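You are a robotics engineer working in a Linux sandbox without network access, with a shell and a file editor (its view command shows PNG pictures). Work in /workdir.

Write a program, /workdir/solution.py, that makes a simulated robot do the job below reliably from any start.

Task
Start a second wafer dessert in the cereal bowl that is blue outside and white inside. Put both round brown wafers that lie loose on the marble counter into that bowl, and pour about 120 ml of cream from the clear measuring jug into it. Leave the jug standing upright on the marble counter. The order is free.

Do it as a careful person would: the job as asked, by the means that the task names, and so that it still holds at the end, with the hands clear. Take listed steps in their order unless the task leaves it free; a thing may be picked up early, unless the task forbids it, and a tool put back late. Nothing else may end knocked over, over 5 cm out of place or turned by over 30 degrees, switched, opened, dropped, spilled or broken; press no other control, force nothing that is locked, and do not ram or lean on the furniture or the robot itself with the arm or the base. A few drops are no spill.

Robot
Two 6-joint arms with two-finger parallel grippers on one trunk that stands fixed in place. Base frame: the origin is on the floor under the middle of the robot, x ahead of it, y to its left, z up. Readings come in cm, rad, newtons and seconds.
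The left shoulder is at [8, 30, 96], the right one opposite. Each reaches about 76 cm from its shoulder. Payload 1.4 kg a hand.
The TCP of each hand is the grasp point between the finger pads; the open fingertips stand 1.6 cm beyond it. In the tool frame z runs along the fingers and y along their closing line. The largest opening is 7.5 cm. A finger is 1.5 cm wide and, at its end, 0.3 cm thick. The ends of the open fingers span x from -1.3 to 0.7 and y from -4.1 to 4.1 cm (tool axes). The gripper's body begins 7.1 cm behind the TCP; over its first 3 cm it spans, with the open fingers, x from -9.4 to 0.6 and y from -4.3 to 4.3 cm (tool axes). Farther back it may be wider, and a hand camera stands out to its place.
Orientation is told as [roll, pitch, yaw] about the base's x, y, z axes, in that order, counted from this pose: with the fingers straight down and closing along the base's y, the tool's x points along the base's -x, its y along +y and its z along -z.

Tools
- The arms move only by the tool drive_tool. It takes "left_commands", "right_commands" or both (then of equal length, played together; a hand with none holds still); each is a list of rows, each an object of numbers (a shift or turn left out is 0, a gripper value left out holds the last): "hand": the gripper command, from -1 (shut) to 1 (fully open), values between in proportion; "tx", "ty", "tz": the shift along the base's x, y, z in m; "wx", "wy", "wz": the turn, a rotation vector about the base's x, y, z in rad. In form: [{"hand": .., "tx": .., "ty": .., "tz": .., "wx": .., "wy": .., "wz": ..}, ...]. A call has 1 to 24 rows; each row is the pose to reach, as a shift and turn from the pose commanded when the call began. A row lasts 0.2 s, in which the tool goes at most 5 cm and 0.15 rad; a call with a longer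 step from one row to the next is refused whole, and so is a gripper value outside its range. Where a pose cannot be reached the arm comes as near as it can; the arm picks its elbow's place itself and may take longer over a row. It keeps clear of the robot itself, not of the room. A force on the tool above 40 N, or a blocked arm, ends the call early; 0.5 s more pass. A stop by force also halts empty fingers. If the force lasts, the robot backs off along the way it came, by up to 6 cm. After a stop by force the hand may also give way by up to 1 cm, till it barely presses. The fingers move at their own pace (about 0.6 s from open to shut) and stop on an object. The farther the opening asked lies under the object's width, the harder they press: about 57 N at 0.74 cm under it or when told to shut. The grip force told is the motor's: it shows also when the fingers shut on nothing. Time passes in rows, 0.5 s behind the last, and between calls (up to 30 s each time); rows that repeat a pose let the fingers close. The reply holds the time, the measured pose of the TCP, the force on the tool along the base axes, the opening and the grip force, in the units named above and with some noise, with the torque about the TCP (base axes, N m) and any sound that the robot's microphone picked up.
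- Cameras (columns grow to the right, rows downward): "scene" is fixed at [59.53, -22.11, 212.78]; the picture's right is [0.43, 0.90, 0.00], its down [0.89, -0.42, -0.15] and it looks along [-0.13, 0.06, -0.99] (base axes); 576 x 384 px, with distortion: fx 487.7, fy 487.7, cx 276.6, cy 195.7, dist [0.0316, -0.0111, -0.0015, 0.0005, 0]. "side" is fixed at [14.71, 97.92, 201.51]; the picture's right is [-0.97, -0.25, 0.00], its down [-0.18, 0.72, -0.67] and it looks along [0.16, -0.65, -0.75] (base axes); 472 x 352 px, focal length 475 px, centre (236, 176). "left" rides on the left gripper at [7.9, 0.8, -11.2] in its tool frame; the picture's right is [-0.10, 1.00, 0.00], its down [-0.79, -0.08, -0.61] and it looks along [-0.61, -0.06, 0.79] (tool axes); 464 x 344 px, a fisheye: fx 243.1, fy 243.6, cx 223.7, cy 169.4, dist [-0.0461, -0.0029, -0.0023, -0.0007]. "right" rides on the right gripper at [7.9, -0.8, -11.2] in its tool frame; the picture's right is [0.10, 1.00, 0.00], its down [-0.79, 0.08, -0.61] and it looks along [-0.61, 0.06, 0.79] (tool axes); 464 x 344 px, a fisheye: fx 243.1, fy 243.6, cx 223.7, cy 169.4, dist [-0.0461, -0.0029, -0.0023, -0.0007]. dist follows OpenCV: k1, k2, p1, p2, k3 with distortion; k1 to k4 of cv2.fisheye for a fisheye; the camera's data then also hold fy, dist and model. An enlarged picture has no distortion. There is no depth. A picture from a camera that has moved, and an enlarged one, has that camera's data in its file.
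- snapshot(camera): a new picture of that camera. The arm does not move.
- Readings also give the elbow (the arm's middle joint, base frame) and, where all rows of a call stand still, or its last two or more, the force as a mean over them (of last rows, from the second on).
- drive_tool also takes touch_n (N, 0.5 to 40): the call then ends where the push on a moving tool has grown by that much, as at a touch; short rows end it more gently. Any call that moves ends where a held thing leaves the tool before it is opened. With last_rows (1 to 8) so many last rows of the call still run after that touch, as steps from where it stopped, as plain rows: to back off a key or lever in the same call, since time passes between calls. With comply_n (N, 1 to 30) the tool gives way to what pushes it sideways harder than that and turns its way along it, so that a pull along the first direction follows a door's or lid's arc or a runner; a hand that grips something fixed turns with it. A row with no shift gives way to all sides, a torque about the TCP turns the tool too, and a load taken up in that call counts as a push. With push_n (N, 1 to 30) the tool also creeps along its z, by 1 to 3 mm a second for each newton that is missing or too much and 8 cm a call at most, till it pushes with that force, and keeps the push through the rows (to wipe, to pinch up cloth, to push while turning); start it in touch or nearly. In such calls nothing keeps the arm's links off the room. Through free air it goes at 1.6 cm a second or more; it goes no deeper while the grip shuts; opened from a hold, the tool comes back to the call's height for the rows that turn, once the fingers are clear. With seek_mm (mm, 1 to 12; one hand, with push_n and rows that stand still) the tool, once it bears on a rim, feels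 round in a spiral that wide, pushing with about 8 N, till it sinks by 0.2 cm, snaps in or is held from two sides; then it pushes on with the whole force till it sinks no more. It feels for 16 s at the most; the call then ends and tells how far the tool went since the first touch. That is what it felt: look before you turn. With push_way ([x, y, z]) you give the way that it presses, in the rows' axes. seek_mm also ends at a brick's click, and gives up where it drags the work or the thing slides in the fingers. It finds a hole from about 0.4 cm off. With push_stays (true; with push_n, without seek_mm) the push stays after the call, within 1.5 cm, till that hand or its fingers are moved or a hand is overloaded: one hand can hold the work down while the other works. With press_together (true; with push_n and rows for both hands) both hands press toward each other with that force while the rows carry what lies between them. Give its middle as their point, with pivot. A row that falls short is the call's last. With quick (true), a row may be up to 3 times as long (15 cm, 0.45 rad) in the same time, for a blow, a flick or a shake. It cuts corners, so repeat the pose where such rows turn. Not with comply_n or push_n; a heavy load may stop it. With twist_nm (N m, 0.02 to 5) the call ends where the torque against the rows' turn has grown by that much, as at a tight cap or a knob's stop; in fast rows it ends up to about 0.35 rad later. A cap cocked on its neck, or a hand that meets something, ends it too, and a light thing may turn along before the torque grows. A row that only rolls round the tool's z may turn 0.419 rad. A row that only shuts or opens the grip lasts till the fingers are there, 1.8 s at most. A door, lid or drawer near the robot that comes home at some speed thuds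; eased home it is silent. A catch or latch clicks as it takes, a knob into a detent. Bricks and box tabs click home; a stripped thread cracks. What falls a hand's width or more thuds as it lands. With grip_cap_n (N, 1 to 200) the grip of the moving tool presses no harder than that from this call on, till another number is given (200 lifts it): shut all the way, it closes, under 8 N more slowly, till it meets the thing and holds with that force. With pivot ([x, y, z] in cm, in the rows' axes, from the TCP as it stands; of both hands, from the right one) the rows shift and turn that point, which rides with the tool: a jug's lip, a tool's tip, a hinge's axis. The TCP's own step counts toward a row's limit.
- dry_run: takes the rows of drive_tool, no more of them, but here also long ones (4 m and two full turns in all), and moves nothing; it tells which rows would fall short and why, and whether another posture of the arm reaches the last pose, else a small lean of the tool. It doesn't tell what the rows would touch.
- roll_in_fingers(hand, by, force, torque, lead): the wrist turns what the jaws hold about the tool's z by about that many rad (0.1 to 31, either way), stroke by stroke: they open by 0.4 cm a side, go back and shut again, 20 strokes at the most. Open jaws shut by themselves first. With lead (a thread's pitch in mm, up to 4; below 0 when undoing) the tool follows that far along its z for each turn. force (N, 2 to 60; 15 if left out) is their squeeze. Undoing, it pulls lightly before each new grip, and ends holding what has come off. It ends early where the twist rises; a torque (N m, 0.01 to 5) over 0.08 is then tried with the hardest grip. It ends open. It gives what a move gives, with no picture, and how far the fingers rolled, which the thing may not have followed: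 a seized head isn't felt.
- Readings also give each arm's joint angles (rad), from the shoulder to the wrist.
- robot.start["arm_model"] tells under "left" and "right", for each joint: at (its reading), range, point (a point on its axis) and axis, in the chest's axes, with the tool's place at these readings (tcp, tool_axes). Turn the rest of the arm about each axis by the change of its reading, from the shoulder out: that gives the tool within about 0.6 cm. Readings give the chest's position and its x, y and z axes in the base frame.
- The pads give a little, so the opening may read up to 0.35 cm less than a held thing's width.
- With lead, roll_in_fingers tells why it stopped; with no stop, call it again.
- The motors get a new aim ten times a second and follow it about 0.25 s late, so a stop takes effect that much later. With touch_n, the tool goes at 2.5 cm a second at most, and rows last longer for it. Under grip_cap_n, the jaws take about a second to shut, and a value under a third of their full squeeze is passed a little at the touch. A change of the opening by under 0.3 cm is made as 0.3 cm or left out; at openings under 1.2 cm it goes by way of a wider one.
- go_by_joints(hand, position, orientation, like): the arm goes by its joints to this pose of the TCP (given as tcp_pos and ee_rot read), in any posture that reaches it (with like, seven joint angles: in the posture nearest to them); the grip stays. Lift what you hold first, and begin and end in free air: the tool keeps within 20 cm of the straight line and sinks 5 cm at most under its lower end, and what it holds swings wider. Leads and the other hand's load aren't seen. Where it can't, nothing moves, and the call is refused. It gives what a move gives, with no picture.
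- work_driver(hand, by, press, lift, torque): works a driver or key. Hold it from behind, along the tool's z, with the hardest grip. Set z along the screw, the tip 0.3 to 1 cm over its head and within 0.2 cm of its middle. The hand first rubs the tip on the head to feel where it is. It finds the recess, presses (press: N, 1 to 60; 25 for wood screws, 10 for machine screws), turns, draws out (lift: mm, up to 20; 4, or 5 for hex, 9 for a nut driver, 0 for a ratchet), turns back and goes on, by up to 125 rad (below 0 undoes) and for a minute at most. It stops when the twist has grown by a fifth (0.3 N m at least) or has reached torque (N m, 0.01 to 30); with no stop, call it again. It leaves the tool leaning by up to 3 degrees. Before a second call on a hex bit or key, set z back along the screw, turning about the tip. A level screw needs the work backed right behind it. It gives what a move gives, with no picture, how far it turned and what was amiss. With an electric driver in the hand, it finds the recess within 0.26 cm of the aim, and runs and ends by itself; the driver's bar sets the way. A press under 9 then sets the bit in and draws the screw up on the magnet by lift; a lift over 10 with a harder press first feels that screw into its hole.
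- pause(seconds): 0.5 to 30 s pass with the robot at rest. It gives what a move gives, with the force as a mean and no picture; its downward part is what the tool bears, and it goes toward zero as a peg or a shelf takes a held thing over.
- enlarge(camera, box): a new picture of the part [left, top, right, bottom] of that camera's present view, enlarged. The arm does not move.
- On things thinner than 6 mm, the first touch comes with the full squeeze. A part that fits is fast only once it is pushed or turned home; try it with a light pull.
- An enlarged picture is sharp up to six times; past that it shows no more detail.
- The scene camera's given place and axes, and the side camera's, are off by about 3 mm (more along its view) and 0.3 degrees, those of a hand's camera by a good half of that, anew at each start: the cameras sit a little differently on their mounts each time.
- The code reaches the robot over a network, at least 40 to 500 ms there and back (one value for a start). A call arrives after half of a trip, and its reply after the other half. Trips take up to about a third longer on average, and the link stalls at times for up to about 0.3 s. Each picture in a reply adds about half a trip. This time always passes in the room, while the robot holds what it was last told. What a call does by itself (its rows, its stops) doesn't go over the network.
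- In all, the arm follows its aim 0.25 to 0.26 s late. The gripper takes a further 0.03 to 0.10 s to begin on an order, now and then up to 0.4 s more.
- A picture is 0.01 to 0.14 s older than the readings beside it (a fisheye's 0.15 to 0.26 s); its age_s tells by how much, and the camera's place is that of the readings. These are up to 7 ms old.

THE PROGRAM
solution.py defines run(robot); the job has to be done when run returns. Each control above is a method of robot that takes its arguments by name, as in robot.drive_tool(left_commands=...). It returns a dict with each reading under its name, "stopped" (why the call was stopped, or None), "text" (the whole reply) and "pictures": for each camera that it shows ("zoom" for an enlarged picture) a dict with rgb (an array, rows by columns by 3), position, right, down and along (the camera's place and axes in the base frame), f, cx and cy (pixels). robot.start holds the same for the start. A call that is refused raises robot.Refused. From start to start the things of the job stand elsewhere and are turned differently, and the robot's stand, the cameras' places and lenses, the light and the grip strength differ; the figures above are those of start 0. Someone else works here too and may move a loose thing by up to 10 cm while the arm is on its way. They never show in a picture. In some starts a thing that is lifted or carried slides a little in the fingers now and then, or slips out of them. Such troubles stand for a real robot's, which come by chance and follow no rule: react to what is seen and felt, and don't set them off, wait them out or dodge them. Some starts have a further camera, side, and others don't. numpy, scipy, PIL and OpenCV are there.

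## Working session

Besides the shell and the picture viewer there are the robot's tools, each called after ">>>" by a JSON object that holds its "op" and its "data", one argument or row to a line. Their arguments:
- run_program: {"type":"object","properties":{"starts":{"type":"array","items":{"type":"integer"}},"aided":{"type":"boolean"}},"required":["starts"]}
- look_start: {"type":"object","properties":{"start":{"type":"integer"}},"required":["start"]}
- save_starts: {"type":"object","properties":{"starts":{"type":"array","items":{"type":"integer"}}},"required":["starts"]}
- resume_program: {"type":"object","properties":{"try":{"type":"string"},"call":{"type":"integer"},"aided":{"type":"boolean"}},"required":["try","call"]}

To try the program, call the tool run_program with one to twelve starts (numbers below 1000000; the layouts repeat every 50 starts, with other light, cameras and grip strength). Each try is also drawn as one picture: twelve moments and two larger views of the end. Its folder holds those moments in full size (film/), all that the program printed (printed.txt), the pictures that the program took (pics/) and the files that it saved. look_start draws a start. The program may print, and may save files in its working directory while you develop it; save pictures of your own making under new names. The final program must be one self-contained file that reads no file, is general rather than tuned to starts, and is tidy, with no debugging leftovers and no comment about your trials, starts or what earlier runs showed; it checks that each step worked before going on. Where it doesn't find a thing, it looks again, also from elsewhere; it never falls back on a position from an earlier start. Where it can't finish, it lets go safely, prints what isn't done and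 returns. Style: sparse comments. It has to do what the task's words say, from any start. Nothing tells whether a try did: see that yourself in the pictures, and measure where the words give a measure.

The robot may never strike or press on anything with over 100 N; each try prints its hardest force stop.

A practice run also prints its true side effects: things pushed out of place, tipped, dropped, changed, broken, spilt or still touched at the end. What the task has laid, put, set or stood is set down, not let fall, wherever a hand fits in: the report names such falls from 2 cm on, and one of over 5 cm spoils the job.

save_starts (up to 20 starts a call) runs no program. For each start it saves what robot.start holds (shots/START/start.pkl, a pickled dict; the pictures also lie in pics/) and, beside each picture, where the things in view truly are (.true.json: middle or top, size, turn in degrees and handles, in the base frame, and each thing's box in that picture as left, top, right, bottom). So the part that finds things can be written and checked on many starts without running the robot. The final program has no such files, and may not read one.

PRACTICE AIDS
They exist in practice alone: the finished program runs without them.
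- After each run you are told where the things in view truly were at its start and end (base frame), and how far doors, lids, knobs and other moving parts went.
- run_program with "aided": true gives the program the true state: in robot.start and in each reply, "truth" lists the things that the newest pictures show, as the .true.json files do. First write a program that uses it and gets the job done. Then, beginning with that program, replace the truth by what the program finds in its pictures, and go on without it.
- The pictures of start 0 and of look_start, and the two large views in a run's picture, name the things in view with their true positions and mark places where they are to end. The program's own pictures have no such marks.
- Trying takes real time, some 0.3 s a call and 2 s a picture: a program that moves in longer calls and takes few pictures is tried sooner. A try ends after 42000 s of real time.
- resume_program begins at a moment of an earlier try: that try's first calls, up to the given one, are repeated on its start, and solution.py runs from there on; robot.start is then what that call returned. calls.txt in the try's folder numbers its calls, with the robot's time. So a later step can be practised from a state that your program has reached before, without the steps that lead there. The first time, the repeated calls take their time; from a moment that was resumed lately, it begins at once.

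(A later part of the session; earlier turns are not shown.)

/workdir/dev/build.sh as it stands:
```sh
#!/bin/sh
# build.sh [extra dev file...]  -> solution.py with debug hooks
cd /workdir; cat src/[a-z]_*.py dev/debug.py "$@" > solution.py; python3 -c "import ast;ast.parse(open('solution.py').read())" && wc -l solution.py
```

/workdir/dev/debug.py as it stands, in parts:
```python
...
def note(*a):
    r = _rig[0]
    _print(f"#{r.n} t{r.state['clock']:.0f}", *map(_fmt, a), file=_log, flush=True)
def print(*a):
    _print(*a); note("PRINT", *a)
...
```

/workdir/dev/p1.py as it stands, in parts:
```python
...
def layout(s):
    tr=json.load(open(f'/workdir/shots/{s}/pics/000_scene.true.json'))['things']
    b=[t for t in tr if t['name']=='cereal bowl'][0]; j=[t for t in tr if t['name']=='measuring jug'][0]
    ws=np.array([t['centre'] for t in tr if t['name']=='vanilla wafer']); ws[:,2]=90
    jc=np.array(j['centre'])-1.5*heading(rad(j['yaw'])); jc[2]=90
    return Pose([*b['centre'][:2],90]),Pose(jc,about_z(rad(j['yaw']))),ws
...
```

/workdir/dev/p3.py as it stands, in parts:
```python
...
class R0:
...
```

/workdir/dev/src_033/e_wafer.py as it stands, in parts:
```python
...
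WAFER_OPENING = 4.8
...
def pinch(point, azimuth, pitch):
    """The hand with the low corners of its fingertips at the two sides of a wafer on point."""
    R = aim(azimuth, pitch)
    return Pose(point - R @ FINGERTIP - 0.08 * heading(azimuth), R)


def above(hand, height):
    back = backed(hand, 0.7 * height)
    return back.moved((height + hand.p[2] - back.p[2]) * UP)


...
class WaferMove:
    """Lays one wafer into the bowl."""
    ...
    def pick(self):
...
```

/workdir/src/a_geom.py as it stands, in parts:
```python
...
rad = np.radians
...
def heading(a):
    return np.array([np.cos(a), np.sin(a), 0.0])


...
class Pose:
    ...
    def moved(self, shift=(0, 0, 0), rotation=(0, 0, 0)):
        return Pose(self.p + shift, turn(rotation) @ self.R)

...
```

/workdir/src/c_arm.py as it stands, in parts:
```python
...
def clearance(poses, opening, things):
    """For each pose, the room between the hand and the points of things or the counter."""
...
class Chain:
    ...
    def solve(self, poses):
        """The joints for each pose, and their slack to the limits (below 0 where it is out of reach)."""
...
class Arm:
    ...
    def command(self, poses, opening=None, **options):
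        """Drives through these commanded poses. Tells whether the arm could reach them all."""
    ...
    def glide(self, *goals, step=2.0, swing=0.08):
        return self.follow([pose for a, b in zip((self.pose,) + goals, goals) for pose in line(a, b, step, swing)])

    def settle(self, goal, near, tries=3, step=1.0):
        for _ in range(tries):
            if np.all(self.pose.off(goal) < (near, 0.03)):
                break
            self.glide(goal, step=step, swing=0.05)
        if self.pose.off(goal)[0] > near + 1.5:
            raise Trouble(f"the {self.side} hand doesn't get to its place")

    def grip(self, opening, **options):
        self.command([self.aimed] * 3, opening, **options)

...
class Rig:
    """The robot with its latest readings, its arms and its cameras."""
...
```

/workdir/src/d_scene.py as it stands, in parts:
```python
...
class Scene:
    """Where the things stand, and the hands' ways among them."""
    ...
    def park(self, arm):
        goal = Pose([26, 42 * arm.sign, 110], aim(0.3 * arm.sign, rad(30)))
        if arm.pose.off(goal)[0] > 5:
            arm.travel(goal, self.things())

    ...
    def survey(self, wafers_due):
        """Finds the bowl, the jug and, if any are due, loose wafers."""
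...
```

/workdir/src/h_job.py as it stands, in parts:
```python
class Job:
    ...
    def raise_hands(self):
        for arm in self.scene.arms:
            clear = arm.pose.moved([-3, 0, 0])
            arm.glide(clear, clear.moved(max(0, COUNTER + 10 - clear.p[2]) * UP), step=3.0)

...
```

```bash
cd /workdir; cat > dev/pp.sh <<'E'
#!/bin/sh
# pour digest
grep -h " tilt \| P \| B \| U \|state\|PRINT\|TEXT\|bar " runs/$1/log.txt | grep -v TRUE | awk '{ if ($3=="B") {b=$4" "$5} else if ($3=="tilt") {t=$0; sub(/^[^ ]* [^ ]* tilt /,"",t); sub(/dq.*/,"",t)} else if ($3=="P") {p=$0; sub(/^[^ ]* /,"",p); print p,"("b")",t; b=""} else print }' | tr -s ' ' | cut -c1-230
E
sh dev/pp.sh 034_start7; cut -c1-220 runs/034_start14/log.txt | head -90
```

```text
#7 t8 state 0 0.00 [0.00 0.00 0.00]
#35 t55 state 1 0.00 [0.00 0.00 0.00]
#64 t98 state 2 0.00 [0.00 0.00 0.00]
#88 t138 state 2 0.00 [0.00 0.00 0.00]
#110 t177 state 2 0.00 [0.00 0.00 0.00]
#113 t186 U 290.63 0.21 POURED 0.00
#122 t197 bar 0.97 54.1 offset [-1.72 0.34 1.76] sag [-2.07 3.02 0. ]
t234 P B 0.00 J T F [0. 0. 0.] -> 0.00 = 0.00 rate 0.00 (0.88 0.22) 6.43 51.85 lip [-2.21 -1.58 13.37] dz 0.41 sag [-1.49 1.96 0. ] lead 2.68 
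t237 P B 0.00 J T F [-1.13 0. 0. ] -> 0.00 = 0.00 rate 0.00 (0.88 0.26) 3.64 54.54 lip [-2.2 -1.44 12.66] dz 0.03 sag [-1.55 2.37 0. ] lead 2.65 
t240 P B 0.00 J T F [0. 0. 0.] -> 0.00 = 0.00 rate 0.00 (0.88 0.21) 2.08 56.01 lip [-2.33 -1.47 12.86] dz 0.40 sag [-1.46 2.58 0. ] lead 2.25 
t242 P B 0.00 J T F [-0.64 0. 0. ] -> 0.00 = 0.00 rate 0.00 (0.88 0.23) 1.35 57.15 lip [-2.27 -1.39 12.55] dz 0.29 sag [-1.4 2.71 0. ] lead 2.23 
t244 P B 0.00 J T F [0.21 0. 0. ] -> 0.00 = 0.00 rate 0.00 (0.88 0.23) 0.90 58.50 lip [-2.3 -1.55 12.12] dz 0.07 sag [-1.2 2.91 0. ] lead 2.31 
t246 P B 0.00 J T F [1.75 0. 0. ] -> 0.00 = 0.00 rate 0.00 (0.88 0.18) 0.90 59.04 lip [-2.18 -1.36 11.9 ] dz -0.14 sag [-1.21 3.1 0. ] lead 2.40 
t247 P B 0.00 J T F [1.45 0. 0. ] -> 0.00 = 0.00 rate 0.00 (0.88 0.17) 0.90 59.56 lip [-2.34 -1.33 11.63] dz -0.38 sag [-1.39 3.39 0. ] lead 2.53 
t249 P B 0.00 J T F [3.35 0. 0. ] -> 0.00 = 0.00 rate 0.00 (0.88 0.13) 0.90 60.44 lip [-2.21 -1.47 11.64] dz -0.22 sag [-1.46 3.59 0. ] lead 2.34 
t251 P B 0.00 J T F [13.56 3.81 0. ] -> 3.81 = 2.69 rate 0.61 (0.86 0.12) 0.90 61.18 lip [-2.34 -1.41 11.48] dz -0.33 sag [-1.58 3.84 0. ] lead 2.25 
t253 P B 19.29 J T F [22.48 15.04 3.8 ] -> 19.29 = 14.86 rate 3.27 (1.16 0.10) 0.90 61.85 lip [-2.32 -1.28 11.24] dz -0.46 sag [-1.64 4.17 0. ] lead 2.31 
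t255 P B 29.17 J T F [32.83 23.75 20.75] -> 29.17 = 28.36 rate 5.61 (1.36 0.22) 0.90 61.84 lip [-2.31 -1.26 11.47] dz -0.33 sag [-1.97 4.44 0. ] lead 2.08 
t257 P B 43.91 J T F [43.61 37.58 40.15] -> 43.91 = 44.18 rate 6.88 (1.62 0.24) 0.71 62.14 lip [-2.2 -1.35 11.42] dz -0.27 sag [-2.37 4.74 0. ] lead 2.06 
t258 P B 52.69 J T F [53.04 48.92 55.19] -> 52.69 = 52.99 rate 6.19 (1.76 0.24) 0.60 62.00 lip [-2.18 -1.29 11.7 ] dz -0.03 sag [-2.64 5.14 0. ] lead 1.81 
t260 P B 62.09 J T F [57.48 60.02 62.9 ] -> 62.09 = 62.55 rate 6.17 (1.90 0.24) 0.66 62.28 lip [-2.18 -1.4 11.78] dz 0.11 sag [-2.55 5.49 0. ] lead 1.65 
t262 P B 72.13 J T F [68.72 63.08 72.42] -> 72.13 = 71.82 rate 5.88 (2.04 0.27) 0.63 61.98 lip [-2.2 -1.19 11.83] dz 0.04 sag [-3.04 5.72 0. ] lead 1.64 
t263 P B 81.26 J T F [78.17 77.17 81.22] -> 81.26 = 81.40 rate 5.98 (2.16 0.28) 0.53 62.11 lip [-2.28 -1.19 11.86] dz 0.16 sag [-3.44 6.05 0. ] lead 1.59 
t265 P B 87.62 J T F [84.72 85.97 90.98] -> 87.62 = 88.63 rate 5.36 (2.24 0.27) 0.40 62.16 lip [-2.29 -1.19 11.84] dz 0.15 sag [-3.55 6.32 0. ] lead 1.59 
t266 P B 90.88 J T F [95.44 91.06 97.2 ] -> 90.88 = 92.37 rate 3.91 (2.28 0.29) 0.36 62.13 lip [-2.35 -1.1 11.85] dz 0.13 sag [-3.88 6.53 0. ] lead 1.60 
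t268 P B 97.58 J T F [93.03 96.66 98.63] -> 97.58 = 97.17 rate 3.27 (2.36 0.28) 0.43 62.31 lip [-2.27 -1.22 11.9 ] dz 0.22 sag [-4.32 6.76 0. ] lead 1.46 
t270 P B 102.75 J T F [ 96.73 106.44 102.4 ] -> 102.75 = 102.53 rate 3.26 (2.42 0.25) 0.42 62.57 lip [-2.41 -1.13 11.88] dz 0.24 sag [-4.7 6.87 0. ] lead 1.46 
t271 P B 108.02 J T F [100.5 115.45 107.74] -> 108.02 = 108.30 rate 3.54 (2.48 0.27) 0.35 63.13 lip [-2.58 -1.06 11.62] dz 0.05 sag [-5.07 6.81 0. ] lead 1.60 
t273 P B 113.39 J T F [ nan 114.27 113.96] -> 113.39 = 113.34 rate 3.29 (2.54 0.29) 0.29 63.73 lip [-2.58 -1.13 11.23] dz -0.30 sag [-5.52 6.55 0. ] lead 1.82 
t274 P B 120.69 J T F [ nan 125.3 118.93] -> 120.69 = 120.21 rate 3.63 (2.62 0.28) 0.32 64.27 lip [-2.58 -1.25 11.19] dz -0.22 sag [-5.52 6.55 0. ] lead 1.77 
#227 t303 U 165.41 0.27 POURED 125.22
#232 t310 state 2 124.40 [120.21 125.22 124.40]
#1 t2       TRUE wafer [72.80 21.60 90.40] yaw -19.00 tilt 0
#1 t2       TRUE wafer [52.80 -1.30 90.40] yaw 134.00 tilt 0
#1 t2       TRUE bowl [66.30 4.30 93.40] yaw -28.00 tilt 0
#1 t2       TRUE jug [58.90 -22.90 97.20] yaw -176.00 tilt 0
#6 t8 locate scene fit_bowl [66.21  4.34 90.  ] 0.00 1.00
#6 t8 calm 0.86 0.31
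#7 t8 locate scene fit_jug [ 60.28 -22.68  90.  ] -176.62 0.98
#7 t8 survey [[53. -1. 90.] [72.5 21.5 90. ]] 0.00
#7 t8 state 0 0.00 [0.00 0.00 0.00]
#7 t8 plan [[5.81 left -60.00 35.00] [-1.77 right 0.00 35.00]]
#9 t19 sight wafer_outline [52.48 -2.18 90.69] [-0.52 -1.18  0.69] [-3.09 -2.74 -0.  ] [1. 1.]
#13 t24 sight wafer_outline [52.48 -2.03 90.77] [-0.    0.15  0.08] [-1.46 -0.39 -0.  ] [1. 1.]
#18 t31 sight wafer_outline [52.45 -1.98 90.63] [-0.02  0.05 -0.13] [-0.26  0.08 -0.  ] [1. 1.]
#18 t31 miss -0.08 0.15 -0.13 [ 0.06  0.08 -1.14  0.01  0.01  0.  ]
#19 t34       TRUE wafer [52.30 -1.60 90.40] yaw 136.00 tilt 0
#19 t34 shut 2.65 6.0
#20 t37       TRUE wafer [51.70 -0.30 93.00] yaw 137.00 tilt 3
#21 t40       TRUE wafer [65.10 5.00 99.60] yaw 166.00 tilt 15
#22 t40 sight bowl_from_aside [66.22  3.99 90.83] [ 0.01 -0.35  0.83] [-1.71 -1.39 -0.  ] [0.97 1.   1.  ]
#23 t42       TRUE wafer [65.20 4.80 97.50] yaw 167.00 tilt 14
#24 t43       TRUE wafer [65.20 4.80 98.70] yaw 167.00 tilt 16
#25 t43       TRUE wafer [72.80 21.60 90.40] yaw -19.00 tilt 0
#25 t43 sight bowl_from_aside [66.18  4.   90.95] [-0.04  0.02  0.12] [-0.03 -0.05  0.  ] [0.93 0.97 0.98]
#26 t45       TRUE wafer [68.20 3.50 95.40] yaw 167.00 tilt 17
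#27 t47       TRUE wafer [68.30 3.20 93.70] yaw 167.00 tilt 16
#28 t48       TRUE wafer [68.20 3.10 91.40] yaw 167.00 tilt 9
#29 t49 low [ 0.07 -0.06 -0.44] 2.65 [ 2.01 -1.16  1.43] 57.12
#30 t52       TRUE wafer [68.00 3.30 91.20] yaw 169.00 tilt 0
#34 t60 locate scene fit_bowl [66.21  4.34 90.  ] 0.00 1.00
#34 t60 calm 0.86 0.31
#35 t60 locate scene fit_jug [ 60.28 -22.68  90.  ] -176.64 0.98
#35 t60 survey [[72.5 21.5 90. ]] 1.03
#35 t60 state 1 0.00 [0.00 0.00 0.00]
#35 t60 plan [[0.82 left -10.00 51.00]]
#37 t69 sight wafer_outline [72.63 21.14 90.77] [ 0.13 -0.36  0.77] [-0.75 -2.45 -0.  ] [1. 1.]
#39 t72 sight wafer_outline [72.52 21.2  90.71] [-0.11  0.07 -0.06] [-0.41 -1.38 -0.  ] [1. 1.]
#44 t78 sight wafer_outline [72.36 21.32 90.58] [-0.16  0.12 -0.13] [-0.16 -0.69  0.  ] [1. 1.]
#44 t78 miss -0.59 0.18 -0.09 [-0.52 -0.12 -1.83  0.01  0.04 -0.  ]
#46 t82 sight wafer_outline [72.41 21.42 90.63] [0.05 0.1  0.05] [-0.08 -0.38  0.  ] [1. 1.]
#46 t82 miss 0.09 0.25 -0.05 [-0.44  0.02 -1.83  0.    0.04 -0.  ]
#47 t87       TRUE wafer [75.40 20.10 90.40] yaw -17.00 tilt 0
#47 t87 shut 0.00 17.3
#49 t90 PRINT A step failed: the wafer isn't held.
#52 t95 locate scene fit_bowl [66.21  4.34 90.  ] 0.00 1.00
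#52 t95 calm 0.86 0.32
#53 t95 locate scene fit_jug [ 60.28 -22.68  90.  ] -176.61 0.98
#53 t95 survey [[75.5 20.  90. ]] 1.03
#53 t95 state 1 0.00 [0.00 0.00 0.00]
#53 t95 plan []
#53 t95 PRINT A step failed: no hand can take the wafer to the bowl.
#55 t95 locate scene fit_bowl [66.21  4.34 90.  ] 0.00 1.00
#55 t95 calm 0.86 0.31
#56 t95 locate scene fit_jug [ 60.28 -22.68  90.  ] -176.65 0.98
#56 t95 survey [[75.5 20.  90. ]] 1.03
#56 t95 state 1 0.00 [0.00 0.00 0.00]
#56 t95 plan []
#56 t95 PRINT A step failed: no hand can take the wafer to the bowl.
#58 t95 locate scene fit_bowl [66.21  4.34 90.  ] 0.00 1.00
#58 t95 calm 0.86 0.31
#59 t95 locate scene fit_jug [ 60.28 -22.68  90.  ] -176.63 0.98
#59 t95 survey [[75.5 20.  90. ]] 1.03
#59 t95 state 1 0.00 [0.00 0.00 0.00]
#59 t95 plan []
#59 t95 PRINT A step failed: no hand can take the wafer to the bowl.
#61 t95 locate scene fit_bowl [66.21  4.34 90.  ] 0.00 1.00
#61 t95 calm 0.86 0.31
#62 t95 locate scene fit_jug [ 60.28 -22.68  90.  ] -176.64 0.98
#62 t95 survey [[75.5 20.  90. ]] 1.03
#62 t95 state 1 0.00 [0.00 0.00 0.00]
#62 t95 plan []
#62 t95 PRINT A step failed: no hand can take the wafer to the bowl.
#64 t95 locate scene fit_bowl [66.21  4.34 90.  ] 0.00 1.00
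#64 t95 calm 0.86 0.31
#65 t95 locate scene fit_jug [ 60.28 -22.68  90.  ] -176.66 0.98
#65 t95 survey [[75.5 20.  90. ]] 1.03
#65 t95 state 1 0.00 [0.00 0.00 0.00]
#65 t95 plan []
#65 t95 PRINT A step failed: no hand can take the wafer to the bowl.
#67 t95 locate scene fit_bowl [66.21  4.34 90.  ] 0.00 1.00
#67 t95 calm 0.86 0.31
#68 t95 locate scene fit_jug [ 60.28 -22.68  90.  ] -176.63 0.98
#68 t95 survey [[75.5 20.  90. ]] 1.03
#68 t95 state 1 0.00 [0.00 0.00 0.00]
#68 t95 plan []
#68 t95 PRINT A step failed: no hand can take the wafer to the bowl.
#68 t95 PRINT Not done: only 1 of the two wafers got into the bowl.
#68 t95 PRINT Not done: the bowl holds about 0 ml of cream.
#68 t95 PRINT Not confirmed: that the jug stands upright on the counter.
```

View /workdir/runs/034_start14/film.png

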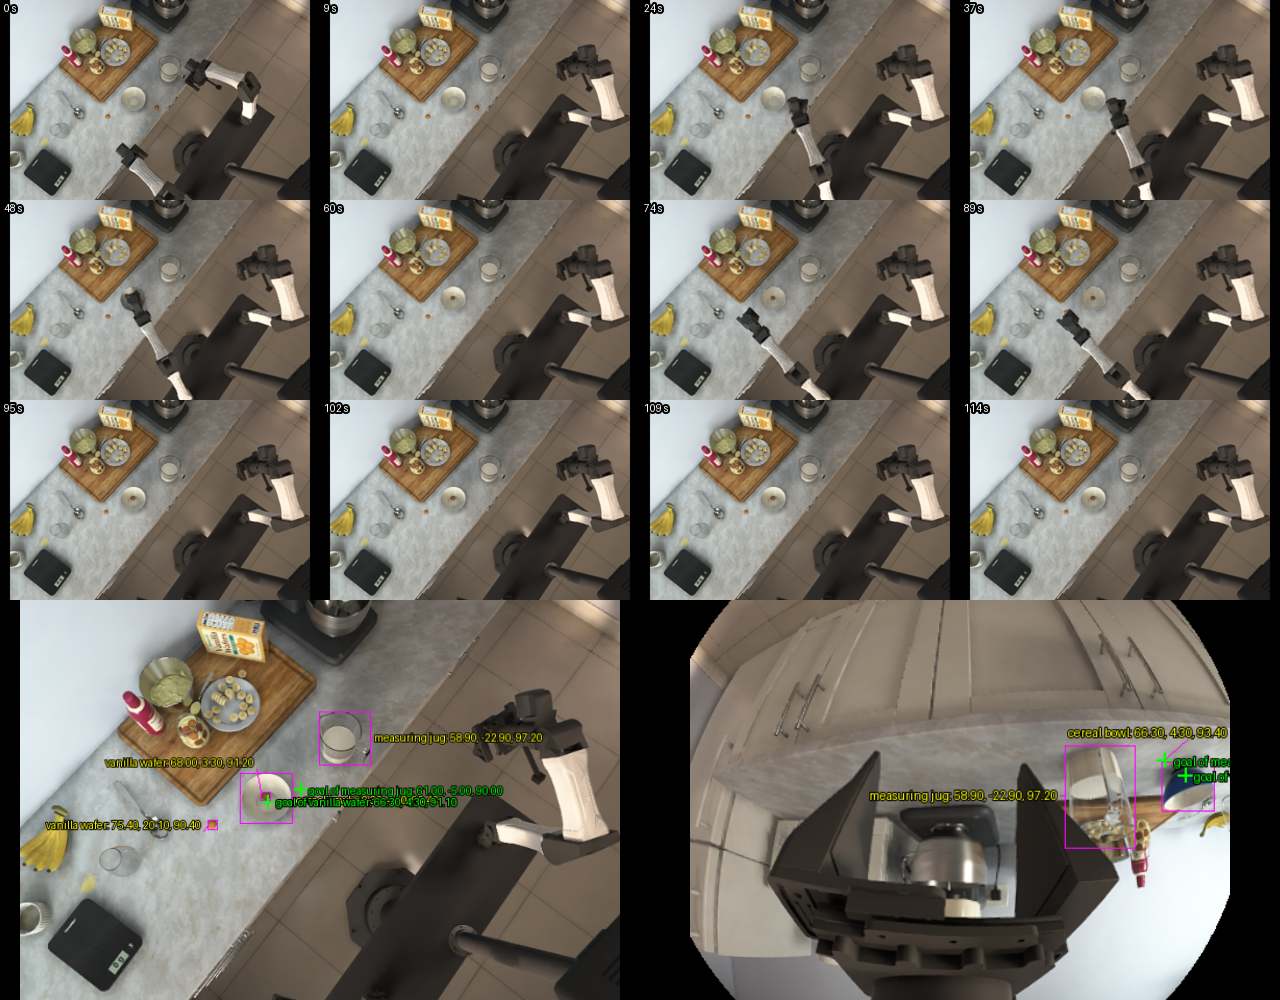

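```bash
cd /workdir; ls runs/034_start14/pics | head -30; for r in 022_start4 022_start16; do echo $r; grep -v TRUE runs/$r/log.txt | grep -v sight | cut -c1-170 | head -70; done; cat dev/x7.py | head -50
```

```text
000_left.json
000_left.png
000_right.json
000_right.png
000_scene.json
000_scene.png
000_side.json
000_side.png
006_scene.json
006_scene.png
007_zoom.json
007_zoom.png
008_zoom.json
008_zoom.png
011_zoom.json
011_zoom.png
015_zoom.json
015_zoom.png
022_zoom.json
022_zoom.png
027_zoom.json
027_zoom.png
031_zoom.json
031_zoom.png
042_scene.json
042_scene.png
043_zoom.json
043_zoom.png
044_zoom.json
044_zoom.png
022_start4
#6 t8 locate scene fit_bowl [66.56 10.28 90.  ] -0.00 1.00
#6 t8 calm 5.18 0.16
#7 t8 locate scene fit_jug [ 57.54 -18.37  90.  ] 158.77 0.99
#7 t8 survey [[57.  23.5 90. ] [54.5  3.5 90. ]] 0.00
#7 t8 plan [[6.34 left -30.00 25.00]]
#7 t8 X try left [-10.  20.]
#18 t26 miss 0.03 -0.04 -0.12 89.86 [-0.   -0.14 -1.31]
#19 t29 shut 2.57 7.8
#21 t32 TEXT 10  left hand out of reach, approached as far as the arm can: row 1 (row 1: the arm can't take that pose from this posture; short by 0.9 cm and 0.0 rad)
#21 t32 X RESULT held [2.57 2.57]
#24 t38 X try left [-50.  30.]
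#34 t50 miss 0.23 0.12 0.05 89.81 [-0.03 -0.14 -1.27]
#36 t53 miss -0.05 -0.10 0.04 89.81 [-0.14 -0.14 -1.27]
#37 t56 shut 2.72 5.1
#39 t61 X RESULT held [2.72 2.72]
#43 t67 X try left [-60.  45.]
#54 t79 miss 0.55 0.11 0.06 89.72 [-0.11 -0.2  -1.48]
#56 t83 miss 0.12 0.07 0.09 89.72 [-0.08 -0.14 -1.46]
#57 t86 shut 2.74 8.3
#59 t91 X RESULT held [2.74 2.74]
#63 t97 X try left [-30.  25.]
#71 t107 miss 0.09 0.01 -0.07 89.81 [-0.12 -0.23 -1.96]
#72 t110 shut 2.75 3.1
#74 t115 X RESULT held [2.74 2.74]
#77 t120 X try left [-60.  40.]
#88 t132 miss 0.46 -0.07 0.10 89.74 [-0.09 -0.38 -1.32]
#90 t136 miss -0.31 0.04 0.11 89.76 [-0.23 -0.09 -1.32]
#92 t140 miss 0.01 0.15 0.12 89.74 [-0.11  0.   -1.32]
#93 t143 shut 2.75 5.2
#95 t148 X RESULT held [2.74 2.74]
#99 t154 X try left [-10.  20.]
#108 t164 miss -0.07 0.00 -0.18 89.87 [ 0.   -0.17 -1.6 ]
#109 t168 shut 2.60 7.6
#111 t171 TEXT 10  left hand out of reach, approached as far as the arm can: row 1 (row 1: the arm can't take that pose from this posture; short by 0.6 cm and 0.0 rad)
#111 t171 X RESULT held [2.60 2.60]
#115 t177 X try left [-60.  45.]
#124 t188 miss 0.32 -0.02 0.05 89.74 [-0.39 -0.6  -1.69]
#126 t192 miss 0.03 0.23 0.11 89.71 [-0.34 -0.3  -1.65]
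#127 t195 shut 2.74 7.6
#129 t200 X RESULT held [2.74 2.69]
#134 t210 plan [[6.05 left -40.00 30.00] [-inf right 30.00 35.00]]
#134 t210 X try left [-40.  30.]
#143 t226 miss 0.29 0.13 0.06 89.92 [-0.21 -0.26 -1.16]
#145 t230 miss -0.09 0.06 0.07 89.95 [-0.27 -0.19 -1.19]
#146 t234 shut 2.65 5.7
#148 t238 X RESULT held [2.65 2.65]
#152 t244 X try left [-40.  30.]
#163 t256 miss 0.44 -0.01 0.03 89.93 [-0.15 -0.33 -1.26]
#165 t259 miss -0.13 -0.09 0.05 89.92 [-0.32 -0.3  -1.24]
#166 t262 shut 2.64 8.5
#168 t267 X RESULT held [2.64 2.64]
#172 t273 X try left [-70.  45.]
#182 t284 miss 0.50 -0.03 0.08 89.83 [-0.4  -0.25 -1.43]
#184 t288 miss 0.03 -0.02 0.11 89.84 [-0.43 -0.19 -1.42]
#185 t291 shut 2.66 9.2
#187 t296 X RESULT held [2.65 2.65]
#191 t303 X try left [-30.  25.]
#201 t315 miss 0.30 0.01 -0.01 90.00 [-0.16 -0.24 -0.71]
#203 t319 miss -0.01 0.02 -0.06 90.04 [-0.11 -0.24 -0.75]
#204 t322 shut 2.67 6.7
#206 t325 TEXT 10  left hand out of reach, approached as far as the arm can: row 1 (row 1: the arm can't take that pose from this posture; short by 0.8 cm and 0.0 rad)
#206 t325 X RESULT held [2.67 2.67]
#209 t331 X try left [-70.  40.]
#219 t343 miss 0.47 0.19 0.09 89.84 [-0.33 -0.37  0.55]
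#221 t346 miss 0.13 -0.12 0.11 89.84 [-0.41 -0.44  0.57]
#222 t350 shut 2.72 4.0
#224 t354 X RESULT held [2.72 2.71]
#228 t360 X try left [-30.  25.]
#236 t370 miss 0.20 0.04 -0.04 89.94 [-0.4  -0.37 -0.15]
#238 t374 miss 0.14 0.05 -0.02 89.92 [-0.36 -0.4  -0.12]
022_start16
#6 t8 locate scene fit_bowl [68.5  -0.61 90.  ] -0.00 1.00
#6 t8 calm 0.90 0.31
#7 t8 locate scene fit_jug [ 58.19 -28.2   90.  ] 48.15 0.99
#7 t8 survey [[52.5 -7.  90. ] [63.5 21.5 90. ]] 0.00
#7 t8 plan [[-1.49 left -60.00 40.00] [0.05 right 10.00 25.00]]
#7 t8 X try right [10. 25.]
#15 t26 miss -0.09 -0.01 -0.19 89.95 [-0.   -0.08 -1.84]
#16 t30 shut 2.57 5.1
#18 t36 X RESULT held [2.57 2.48]
#21 t41 X try right [-10.  30.]
#30 t52 miss 0.21 -0.19 -0.06 89.86 [ 0.02 -0.15 -1.77]
#32 t56 miss 0.03 0.03 -0.06 89.84 [ 0.01 -0.14 -1.76]
#33 t59 shut 2.71 5.5
#35 t64 X RESULT held [2.71 2.71]
#39 t71 X try right [-30.  45.]
#50 t84 miss 0.81 0.05 0.16 89.68 [ 0.03 -0.19 -1.36]
#52 t88 miss 0.06 0.02 0.19 89.67 [-0.04 -0.16 -1.34]
#53 t92 shut 0.00 12.7
#53 t92 X RESULT LOST the wafer isn't held
#55 t96 X try right [10. 25.]
#65 t108 miss -0.39 -0.01 -0.28 89.97 [ 0.1   0.01 -1.36]
#67 t112 miss -0.15 0.07 -0.29 89.96 [-0.03  0.08 -1.36]
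#69 t116 miss -0.13 0.07 -0.30 89.98 [-0.15  0.08 -1.37]
#70 t119 shut 2.57 4.5
#72 t124 X RESULT held [2.57 2.57]
#76 t131 X try right [-20.  40.]
#87 t144 miss 0.56 0.00 0.09 89.73 [-0.02 -0.21 -1.29]
#89 t148 miss -0.17 0.01 0.07 89.75 [-0.1  -0.19 -1.31]
#91 t152 miss 0.01 0.10 0.07 89.72 [-0.11 -0.08 -1.28]
#92 t155 shut 2.57 8.7
#94 t160 X RESULT held [2.54 2.54]
#98 t167 X try right [10. 25.]
#110 t181 miss -0.21 0.19 -0.24 89.89 [-0.21  0.09 -2.05]
#112 t185 miss -0.01 0.26 -0.22 89.88 [-0.21  0.21 -2.03]
#113 t188 shut 2.57 5.7
#115 t193 X RESULT held [2.57 2.57]
#119 t199 X try right [-30.  45.]
#130 t213 miss 0.61 -0.08 0.11 89.71 [-0.08 -0.26 -1.  ]
#132 t217 miss 0.09 0.10 0.17 89.69 [-0.18 -0.12 -0.98]
#133 t220 shut 2.44 7.4
#135 t226 X RESULT held [2.44 2.44]
#140 t238 plan [[-1.15 left -20.00 35.00]]
#140 t238 X try left [-20.  35.]
#148 t252 miss 0.19 0.14 -0.12 89.66 [ 0.03  0.11 -1.75]
#150 t256 miss 0.06 -0.01 -0.08 89.62 [-0.02  0.13 -1.71]
#151 t259 shut 2.48 3.2
#152 t262 TEXT 8 stopped stopped in row 4 (left hand): the held thing left the tool; the commanded pose is now the measured one
#152 t262 X RESULT LOST the left hand was stopped (stopped in row 4 (left hand): the held thing left the tool; the commanded pose is now the mea
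#154 t265 X try left [-10.  30.]
#165 t277 miss 0.42 0.28 -0.15 89.56 [ 0.13 -0.08 -1.6 ]
#166 t279 TEXT 13  left hand out of reach, approached as far as the arm can: row 5 (row 5: the arm can't take that pose from this posture; short by 0.7 cm and 0.0 rad)
#167 t279 miss -2.57 0.27 -1.74 90.84 [ 0.13 -0.08 -1.6 ]
#169 t283 miss 2.35 -0.05 -0.34 89.57 [ 0.3  -0.05 -1.73]
#171 t288 miss 0.02 -0.35 -0.16 89.60 [-0.06 -0.09 -1.65]
#172 t292 shut 2.61 6.6
#173 t294 TEXT 8  left hand out of reach, approached as far as the arm can: row 7 (row 7: the arm can't take that pose from this posture; short by 0.7 cm and 0.0 rad)
#174 t295 TEXT 10  left hand out of reach, approached as far as the arm can: row 1 (row 1: the arm can't take that pose from this posture; short by 2.2 cm and 0.0 rad)
#174 t295 X RESULT held [2.61 2.61]
#177 t300 X try left [-40.  45.]
#185 t310 miss -0.43 -0.05 -0.10 89.60 [-0.2  -0.36 -2.93]
#187 t314 miss -0.03 0.21 -0.09 89.55 [-0.15 -0.22 -2.89]
#188 t317 shut 2.57 3.2
#190 t322 X RESULT held [2.57 2.57]
#194 t328 X try left [-10.  35.]
#205 t341 miss 0.01 0.15 -0.17 89.47 [ 0.02 -0.16 -3.25]
#206 t345 shut 2.67 6.5
#208 t349 TEXT 10  left hand out of reach, approached as far as the arm can: row 1 (row 1: the arm can't take that pose from this posture; short by 0.9 cm and 0.0 rad)
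#208 t349 X RESULT held [2.67 2.67]
#212 t355 X try left [-20.  40.]
#220 t364 miss -0.42 0.13 -0.10 89.49 [-0.41 -0.43 -2.14]
def run(robot):
    rig = bare(robot, 7); arm = rig.arms["left"]
    arm.aimed = arm.pose.moved([-0.21, -0.13, -1.0], [0.018, 0.037, 0.01])
    def show(tag):
        q = arm.chain.solve([arm.aimed])[0][0]; q0 = arm.chain.solve([arm.pose])[0][0]
        note(tag, arm.pose.p, np.degrees(turn_of(arm.pose.R @ p0.R.T)), arm.lead, "dq", np.round(q - q0, 3).tolist().__repr__(), "q", np.round(arm.joints, 3).tolist().__repr__())
    p0 = arm.pose
    def attempt(tag, poses, **k):
        t0 = rig.state["clock"]; before = arm.pose
        try:
            arm.command(poses, **k); show(tag + f" ok {len(poses)} rows {rig.state['clock']-t0:.1f}s"); return True
        except Trouble as t:
            arm.aimed = before
            show(tag + f" BLOCK {rig.state['clock']-t0:.1f}s " + str(t)[25:60]); return False
    a0 = arm.aimed
    def joint(pose, d):
        q = arm.chain.solve([pose])[0][0]
        a, b = arm.chain.poses(np.array([q, q + d]))
        return pose.moved(b.p - a.p, turn_of(b.R @ a.R.T))
    up = a0.moved([-1, 0.6, 9.3], [-0.1, -0.15, -0.02])
    d = np.array([0, -0.008, -0.004, -0.003, 0, 0])
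    for name, opts in (("comply", dict(comply_n=30)), ("quick", dict(quick=True)), ("touch", dict(touch_n=35))):
        attempt("lift", line(a0, up, 2.0))
        for k in range(8):
            if not attempt(name, [joint(arm.aimed, d)], **opts): break
        attempt("down", line(arm.aimed, a0.moved(UP), 1.0))
    for speed in (4, 2, 1):
        poses = line(arm.aimed, up, 2.0)
        for k in range(12 // speed): poses.append(joint(poses[-1], d * speed))
        poses.append(joint(poses[-1], -3.5 * d))
        attempt(f"speed{speed}", poses)
        attempt("down", line(arm.aimed, a0.moved(UP), 1.0))
```

```bash
cd /workdir; ls runs/034_start14/pics | grep png | sed -n 12,30p; sed -n 36,50p runs/034_start14/calls.txt; cat dev/sheet.py
```

```text
031_zoom.png
042_scene.png
043_zoom.png
044_zoom.png
047_zoom.png
049_zoom.png
055_zoom.png
058_zoom.png
065_scene.png
066_zoom.png
067_zoom.png
068_scene.png
069_zoom.png
070_zoom.png
071_scene.png
072_zoom.png
073_zoom.png
074_scene.png
075_zoom.png
36 68.8 s drive_tool
37 69.2 s enlarge
38 71.5 s drive_tool
39 71.8 s enlarge
40 73.3 s drive_tool
41 74.3 s drive_tool
42 75.3 s drive_tool
43 78.2 s drive_tool
44 78.5 s enlarge
45 82.2 s drive_tool
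46 82.6 s enlarge
47 87.0 s drive_tool
48 88.8 s drive_tool
49 90.2 s drive_tool
50 95.1 s drive_tool
import sys,cv2,glob,numpy as np
# usage: sheet.py cols cellw files...
cols=int(sys.argv[1]); cw=int(sys.argv[2]); fs=sys.argv[3:]
ims=[]
for f in fs:
    i=cv2.imread(f); k=cw/i.shape[1]
    i=cv2.resize(i,None,fx=k,fy=k,interpolation=cv2.INTER_CUBIC if k>1 else cv2.INTER_AREA)
    cv2.putText(i,f.split('/')[-1][:-4],(3,14),0,0.5,(0,0,255),1); ims.append(i)
ch=max(i.shape[0] for i in ims); rows=-(-len(ims)//cols)
c=np.zeros((ch*rows,cw*cols,3),np.uint8)
for k,i in enumerate(ims): c[k//cols*ch:k//cols*ch+i.shape[0],k%cols*cw:k%cols*cw+min(cw,i.shape[1])]=i[:,:cw]
cv2.imwrite('/workdir/dev/m1.png',c)
```

```bash
cd /workdir; p=runs/034_start14/pics; python3 dev/sheet.py 3 420 $p/015_zoom.png $p/055_zoom.png $p/058_zoom.png; cat $p/058_zoom.json | head -40; grep -v TRUE runs/022_start16/log.txt | grep -v sight | cut -c1-120 | sed -n 70,110p
```

```text
{"position": [57.81, 24.58, 91.49], "right": [0.2297, 0.9706, 0.0709], "down": [-0.0965, -0.0498, 0.9941], "along": [0.9685, -0.2352, 0.0822], "f": 1249.6, "cx": 221.9, "cy": 396.1, "age_s": 0.185}#220 t364 miss -0.42 0.13 -0.10 89.49 [-0.41 -0.43 -2.14]
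#222 t368 miss -0.03 0.16 -0.11 89.47 [-0.37 -0.29 -2.15]
#223 t372 shut 2.67 7.0
#225 t377 X RESULT held [2.67 2.67]
#229 t383 X try left [-20.  40.]
#237 t392 miss -0.50 0.12 -0.09 89.51 [-0.35 -0.38 -2.08]
#239 t396 miss -0.07 0.26 -0.14 89.48 [-0.28 -0.21 -2.09]
#240 t400 shut 2.67 4.5
#242 t405 X RESULT held [2.67 2.67]
#246 t411 X try left [-30.  45.]
#255 t421 miss -0.50 -0.06 -0.05 89.49 [-0.62 -0.53 -2.26]
#257 t425 miss -0.03 0.07 -0.06 89.46 [-0.58 -0.52 -2.24]
#258 t428 shut 2.57 8.7
#260 t434 X RESULT held [2.57 2.54]
```

View /workdir/dev/m1.png

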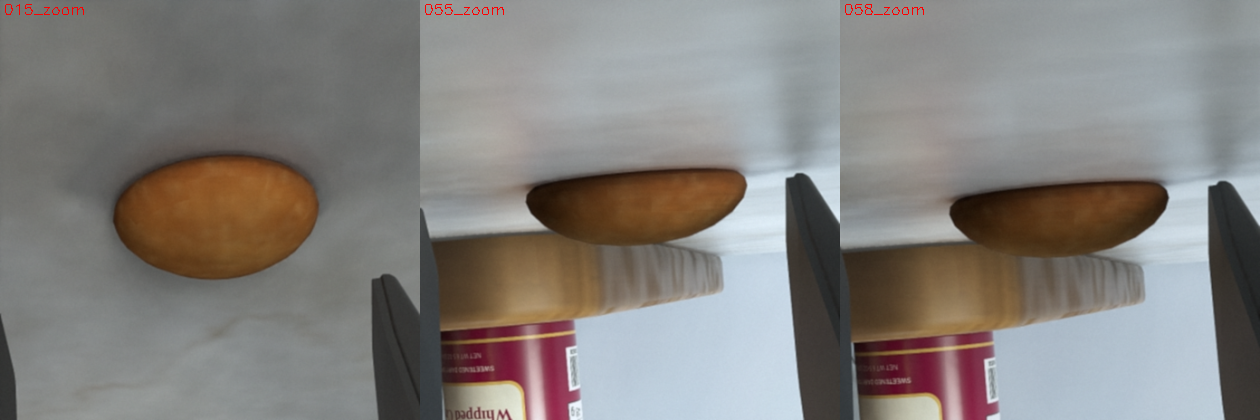

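```bash
cd /workdir; cat dev/x5.py | head -40; echo ----; cat dev/x6.py | head -30; grep -A3 "#53 " runs/022_start16/log.txt | head; grep TRUE runs/022_start16/log.txt | sed -n 1,16p; cd dev; cat > p5.py <<'E'
from p3 import *
sc=Scene(Rig(R0(14))); sc.bowl,sc.jug,_=layout(14)
for x in (66,68,70,72,73,74,75):
    try:
        m=WaferMove(sc,np.array([x,21.,90])); print(x,m.arm.side,np.degrees([m.azimuth,m.pitch]))
    except Trouble as e: print(x,e)
arm=sc.arms[0]
for p in (45,48,51,53,55):
    print(p,[(x,round(arm.chain.solve([pinch(np.array([x,21.,90]),rad(-10),rad(p))])[1][0],2)) for x in (70,72,73,74,75,76)],clearance([pinch(np.array([70,21.,90]),rad(-10),rad(p))],4.8,[]))
E
python3 p5.py
```

```text
def run(robot):
    rig = Rig(robot); scene = Scene(rig)
    Job.raise_hands(type("J", (), {"scene": scene}))
    scene.survey(True)
    arm = rig.arms["left"]
    place = min(scene.wafers, key=lambda p: p[0] - 0.1 * p[1])
    wafer = Pose(place)
    def sight(spread, search):
        nonlocal wafer
        wafer, shares, view = scene.sight(arm, wafer_outline, wafer, spread, search)
        return view
    first = True
    for pitch, targets in ((25, (0.1, -0.1, 0.3, -0.3, 0.5, 0.7)), (40, (0.1, -0.1, 0.3, -0.3, 0.5))):
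      for target in targets:
        az = rad(-30)
        R = aim(az, rad(pitch)); h = heading(az)
        hand = Pose(-R @ FINGERTIP - target * h, R)
        try:
            if first: arm.travel(wafer * above(hand, 6), scene.things(), WAFER_OPENING); sight(FROM_HAND, 3); first = False
            arm.settle(wafer * above(hand, 2), 0.4); sight(FROM_HAND, 2.0)
            arm.settle((wafer * hand).moved(0.8 * UP), 0.2)
            arm.glide((wafer * hand).moved(-1.8 * UP), step=0.4)
            for k in range(4):
                view = sight([2, 2, 2, 0.02, 0.02, 1e-3], 0.8)
                tip = arm.pose(FINGERTIP); n = wafer.R[:, 2]
                ray = wafer.p - view.eye
                on = view.eye + ray * ((tip - view.eye) @ n) / (ray @ n)
                along, aside = (on - tip) @ about_z(az)[:, :2]
                note("X at", pitch, target, "along", along, "aside", aside, "up", (wafer.p - tip) @ n, "z", tip[2], "roll", np.degrees(arm.pose.R[:, 1] @ n), "lead", arm.lead[0], "F", arm.read("ft_force"))
                if abs(along - target) < 0.08 or k == 3: break
                goal = arm.pose.p + (along - target) * h
                for _ in range(5):
                    d = (goal - arm.pose.p) @ h
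                    if abs(d) < 0.05: break
                    arm.command(line(arm.aimed, arm.aimed.moved(h * (d + 0.15 * np.sign(d))), 0.3))
            arm.grip(0, grip_cap_n=WAFER_GRIP)
            w = [arm.width]; f = arm.read("finger_force")
            rig.look("left") if False else None
            arm.glide(above(wafer * hand, 2.2), step=0.7); w.append(arm.width)
            a = arm.aimed
----
def run(robot):
    rig = Rig(robot); scene = Scene(rig)
    Job.raise_hands(type("J", (), {"scene": scene}))
    scene.survey(True)
    rng = np.random.default_rng(0)
    for place in scene.wafers:
        m = WaferMove(scene, place)
        arm = m.arm
        for want in (20, 30, 45, 25, 38, 15, 50):
            options = [(a, rad(p)) for a in rad(np.arange(-90, 91, 10)) for p in np.r_[10:46:5, 48, 51]]
            paths = [[above(pinch(m.wafer.p, *o), h) for h in (0, 3, 6)] for o in options]
            merits = scene.merits(arm, paths, WAFER_OPENING) - [20 * abs(p - rad(want)) for _, p in options]
            m.azimuth, m.pitch = options[merits.argmax()]
            m.hand = pinch(np.zeros(3), m.azimuth, m.pitch)
            note("X try", arm.side, np.degrees([m.azimuth, m.pitch]))
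            try:
                m.pick(); w = [arm.width]; a = arm.aimed
                arm.command([a.moved([2, 0, 1]), a.moved([-2, 0, 0]), a.moved([0, 2, 2]), a.moved([0, -2, 0]), a] * 2); w.append(arm.width)
                note("X RESULT held", w)
                arm.settle(m.wafer * m.hand, 0.3, tries=2, step=0.7)
            except Trouble as t:
                note("X RESULT LOST", str(t)[:120])
            arm.grip(WAFER_OPENING)
            arm.glide(above(arm.pose, 4))
        scene.park(arm)
#53 t92       TRUE wafer [51.80 -6.30 90.40] yaw 37.00 tilt 0
#53 t92 shut 0.00 12.7
#53 t92 X RESULT LOST the wafer isn't held
#55 t96 X try right [10. 25.]
#57 t98 sight wafer_outline [52.47 -6.35 89.68] [-0.24  0.77 -0.17] [4.33 1.33 0.  ] [1. 1.]
#60 t102 sight wafer_outline [52.51 -6.36 89.73] [ 0.04 -0.01  0.05] [-0.27 -0.34 -0.  ] [1. 1.]
#1 t2       TRUE wafer [63.10 21.90 90.40] yaw -151.00 tilt 0
#1 t2       TRUE wafer [52.10 -6.50 90.40] yaw 48.00 tilt 0
#1 t2       TRUE bowl [68.10 -0.30 93.40] yaw -104.00 tilt 0
#1 t2       TRUE jug [58.70 -26.80 97.20] yaw 47.00 tilt 0
#16 t30       TRUE wafer [52.10 -7.00 90.40] yaw 41.00 tilt 0
#17 t32       TRUE wafer [51.20 -7.20 93.10] yaw 42.00 tilt 3
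#18 t36       TRUE wafer [51.30 -7.20 94.00] yaw 37.00 tilt 3
#34 t61       TRUE wafer [51.30 -7.10 92.40] yaw 33.00 tilt 2
#35 t64       TRUE wafer [51.10 -6.80 94.00] yaw 33.00 tilt 2
#36 t66       TRUE wafer [63.10 21.90 90.40] yaw -151.00 tilt 0
#36 t66       TRUE wafer [52.20 -6.50 90.70] yaw 33.00 tilt 1
#37 t67       TRUE wafer [52.20 -6.60 90.40] yaw 33.00 tilt 1
#53 t92       TRUE wafer [51.80 -6.30 90.40] yaw 37.00 tilt 0
#70 t119       TRUE wafer [51.80 -6.70 90.40] yaw 35.00 tilt 1
#72 t124       TRUE wafer [50.70 -6.60 94.20] yaw 36.00 tilt 3
#73 t126       TRUE wafer [52.10 -6.00 90.80] yaw 35.00 tilt 2
66 left [-20.  40.]
68 left [-20.  45.]
70 left [-10.  45.]
72 left [-10.  51.]
73 left [-10.  51.]
74 no hand can take the wafer to the bowl
75 no hand can take the wafer to the bowl
45 [(70, np.float64(0.14)), (72, np.float64(-0.2)), (73, np.float64(-0.36)), (74, np.float64(-0.52)), (75, np.float64(-0.68)), (76, np.float64(-0.84))] [2.09]
48 [(70, np.float64(0.34)), (72, np.float64(0.01)), (73, np.float64(-0.15)), (74, np.float64(-0.31)), (75, np.float64(-0.47)), (76, np.float64(-0.63))] [1.34]
51 [(70, np.float64(0.48)), (72, np.float64(0.25)), (73, np.float64(0.09)), (74, np.float64(-0.1)), (75, np.float64(-0.26)), (76, np.float64(-0.42))] [0.58]
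53 [(70, np.float64(0.57)), (72, np.float64(0.36)), (73, np.float64(0.23)), (74, np.float64(0.06)), (75, np.float64(-0.12)), (76, np.float64(-0.29))] [0.07]
55 [(70, np.float64(0.64)), (72, np.float64(0.46)), (73, np.float64(0.35)), (74, np.float64(0.21)), (75, np.float64(0.02)), (76, np.float64(-0.15))] [-0.44]
```

```bash
cd /workdir
cat > dev/x13.py <<'E'
def run(robot):
    job = Job(robot); scene = job.scene; job.raise_hands(); scene.survey(True)
    place = max(scene.wafers, key=lambda p: p[0])
    m = WaferMove(scene, place); arm = m.arm; home = None
    for beyond in (0.45, 0.3, 0.6, 0.75, 0.45, 0.9, 0.3, 0.15):
        m.hand = pinch(np.zeros(3), m.azimuth, m.pitch).moved((beyond + 0.08) * heading(m.azimuth))
        note("X try", beyond, np.degrees([m.azimuth, m.pitch]))
        try:
            m.pick(); w = [arm.width]; a = arm.aimed
            arm.command([a.moved([-2, 0, 1]), a.moved([-4, 0, 0]), a.moved([-2, 2, 2]), a.moved([-2, -2, 0]), a] * 2); w.append(arm.width)
            note("X RESULT held", w)
            arm.settle((m.wafer * m.hand).moved(-0.15 * heading(m.azimuth)), 0.3, tries=2, step=0.7)
        except Trouble as t:
            note("X RESULT LOST", str(t)[:120])
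        arm.grip(WAFER_OPENING)
        arm.glide(above(arm.pose, 4))
    scene.park(arm)
E
sh dev/build.sh dev/x13.py
```

```text
1580 solution.py
```

>>> {"op": "run_program", "data": {
  "starts": [14],
  "aided": true
}}

```text
start 14: the program ran to its end; ended at 260 s after 148 calls; force stops 0; side effects: none; picture: runs/035_start14/film.png
truly, at the start (base frame, cm): vanilla wafer middle [72.8, 21.6, 90.4], turned -19.0 degrees; cereal bowl middle [66.3, 4.3, 93.4], turned -28.0 degrees; vanilla wafer middle [52.8, -1.3, 90.4], turned 134.0 degrees; measuring jug middle [58.9, -22.9, 97.2], turned -176.0 degrees; counter front top [61.0, -5.0, 90.0], turned -90.0 degrees; right dish cupboard door middle [52.4, -31.9, 51.1], turned to 0.0 degrees (shut 0.0, open 108.0); top utensil unit drawer middle [72.3, 53.0, 78.0], slid to 0.0 (shut 0.0, open 47.5); kitchen scale tare button middle [69.8, 59.9, 91.9], slid to -0.0 (shut 0.0, open 0.2)
truly, at the end (base frame, cm): vanilla wafer middle [71.3, 18.4, 90.4], turned -17.0 degrees; cereal bowl middle [66.3, 4.3, 93.4], turned -28.0 degrees; vanilla wafer middle [52.8, -1.3, 90.4], turned 134.0 degrees; measuring jug middle [58.9, -22.9, 97.2], turned -176.0 degrees; counter front top [61.0, -5.0, 90.0], turned -90.0 degrees
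truly, parts that move: right dish cupboard door turns from 0 (shut) to 108 (open) degrees: 0 at the start, 0 to 0 on the way, 0 at the end; top utensil unit drawer slides from 0 (shut) to 475 (open) mm: 0 at the start, 0 to 0 on the way, 0 at the end; kitchen scale tare button slides from 0 (shut) to 2 (open) mm: -0 at the start, -0 to -0 on the way, -0 at the end
```

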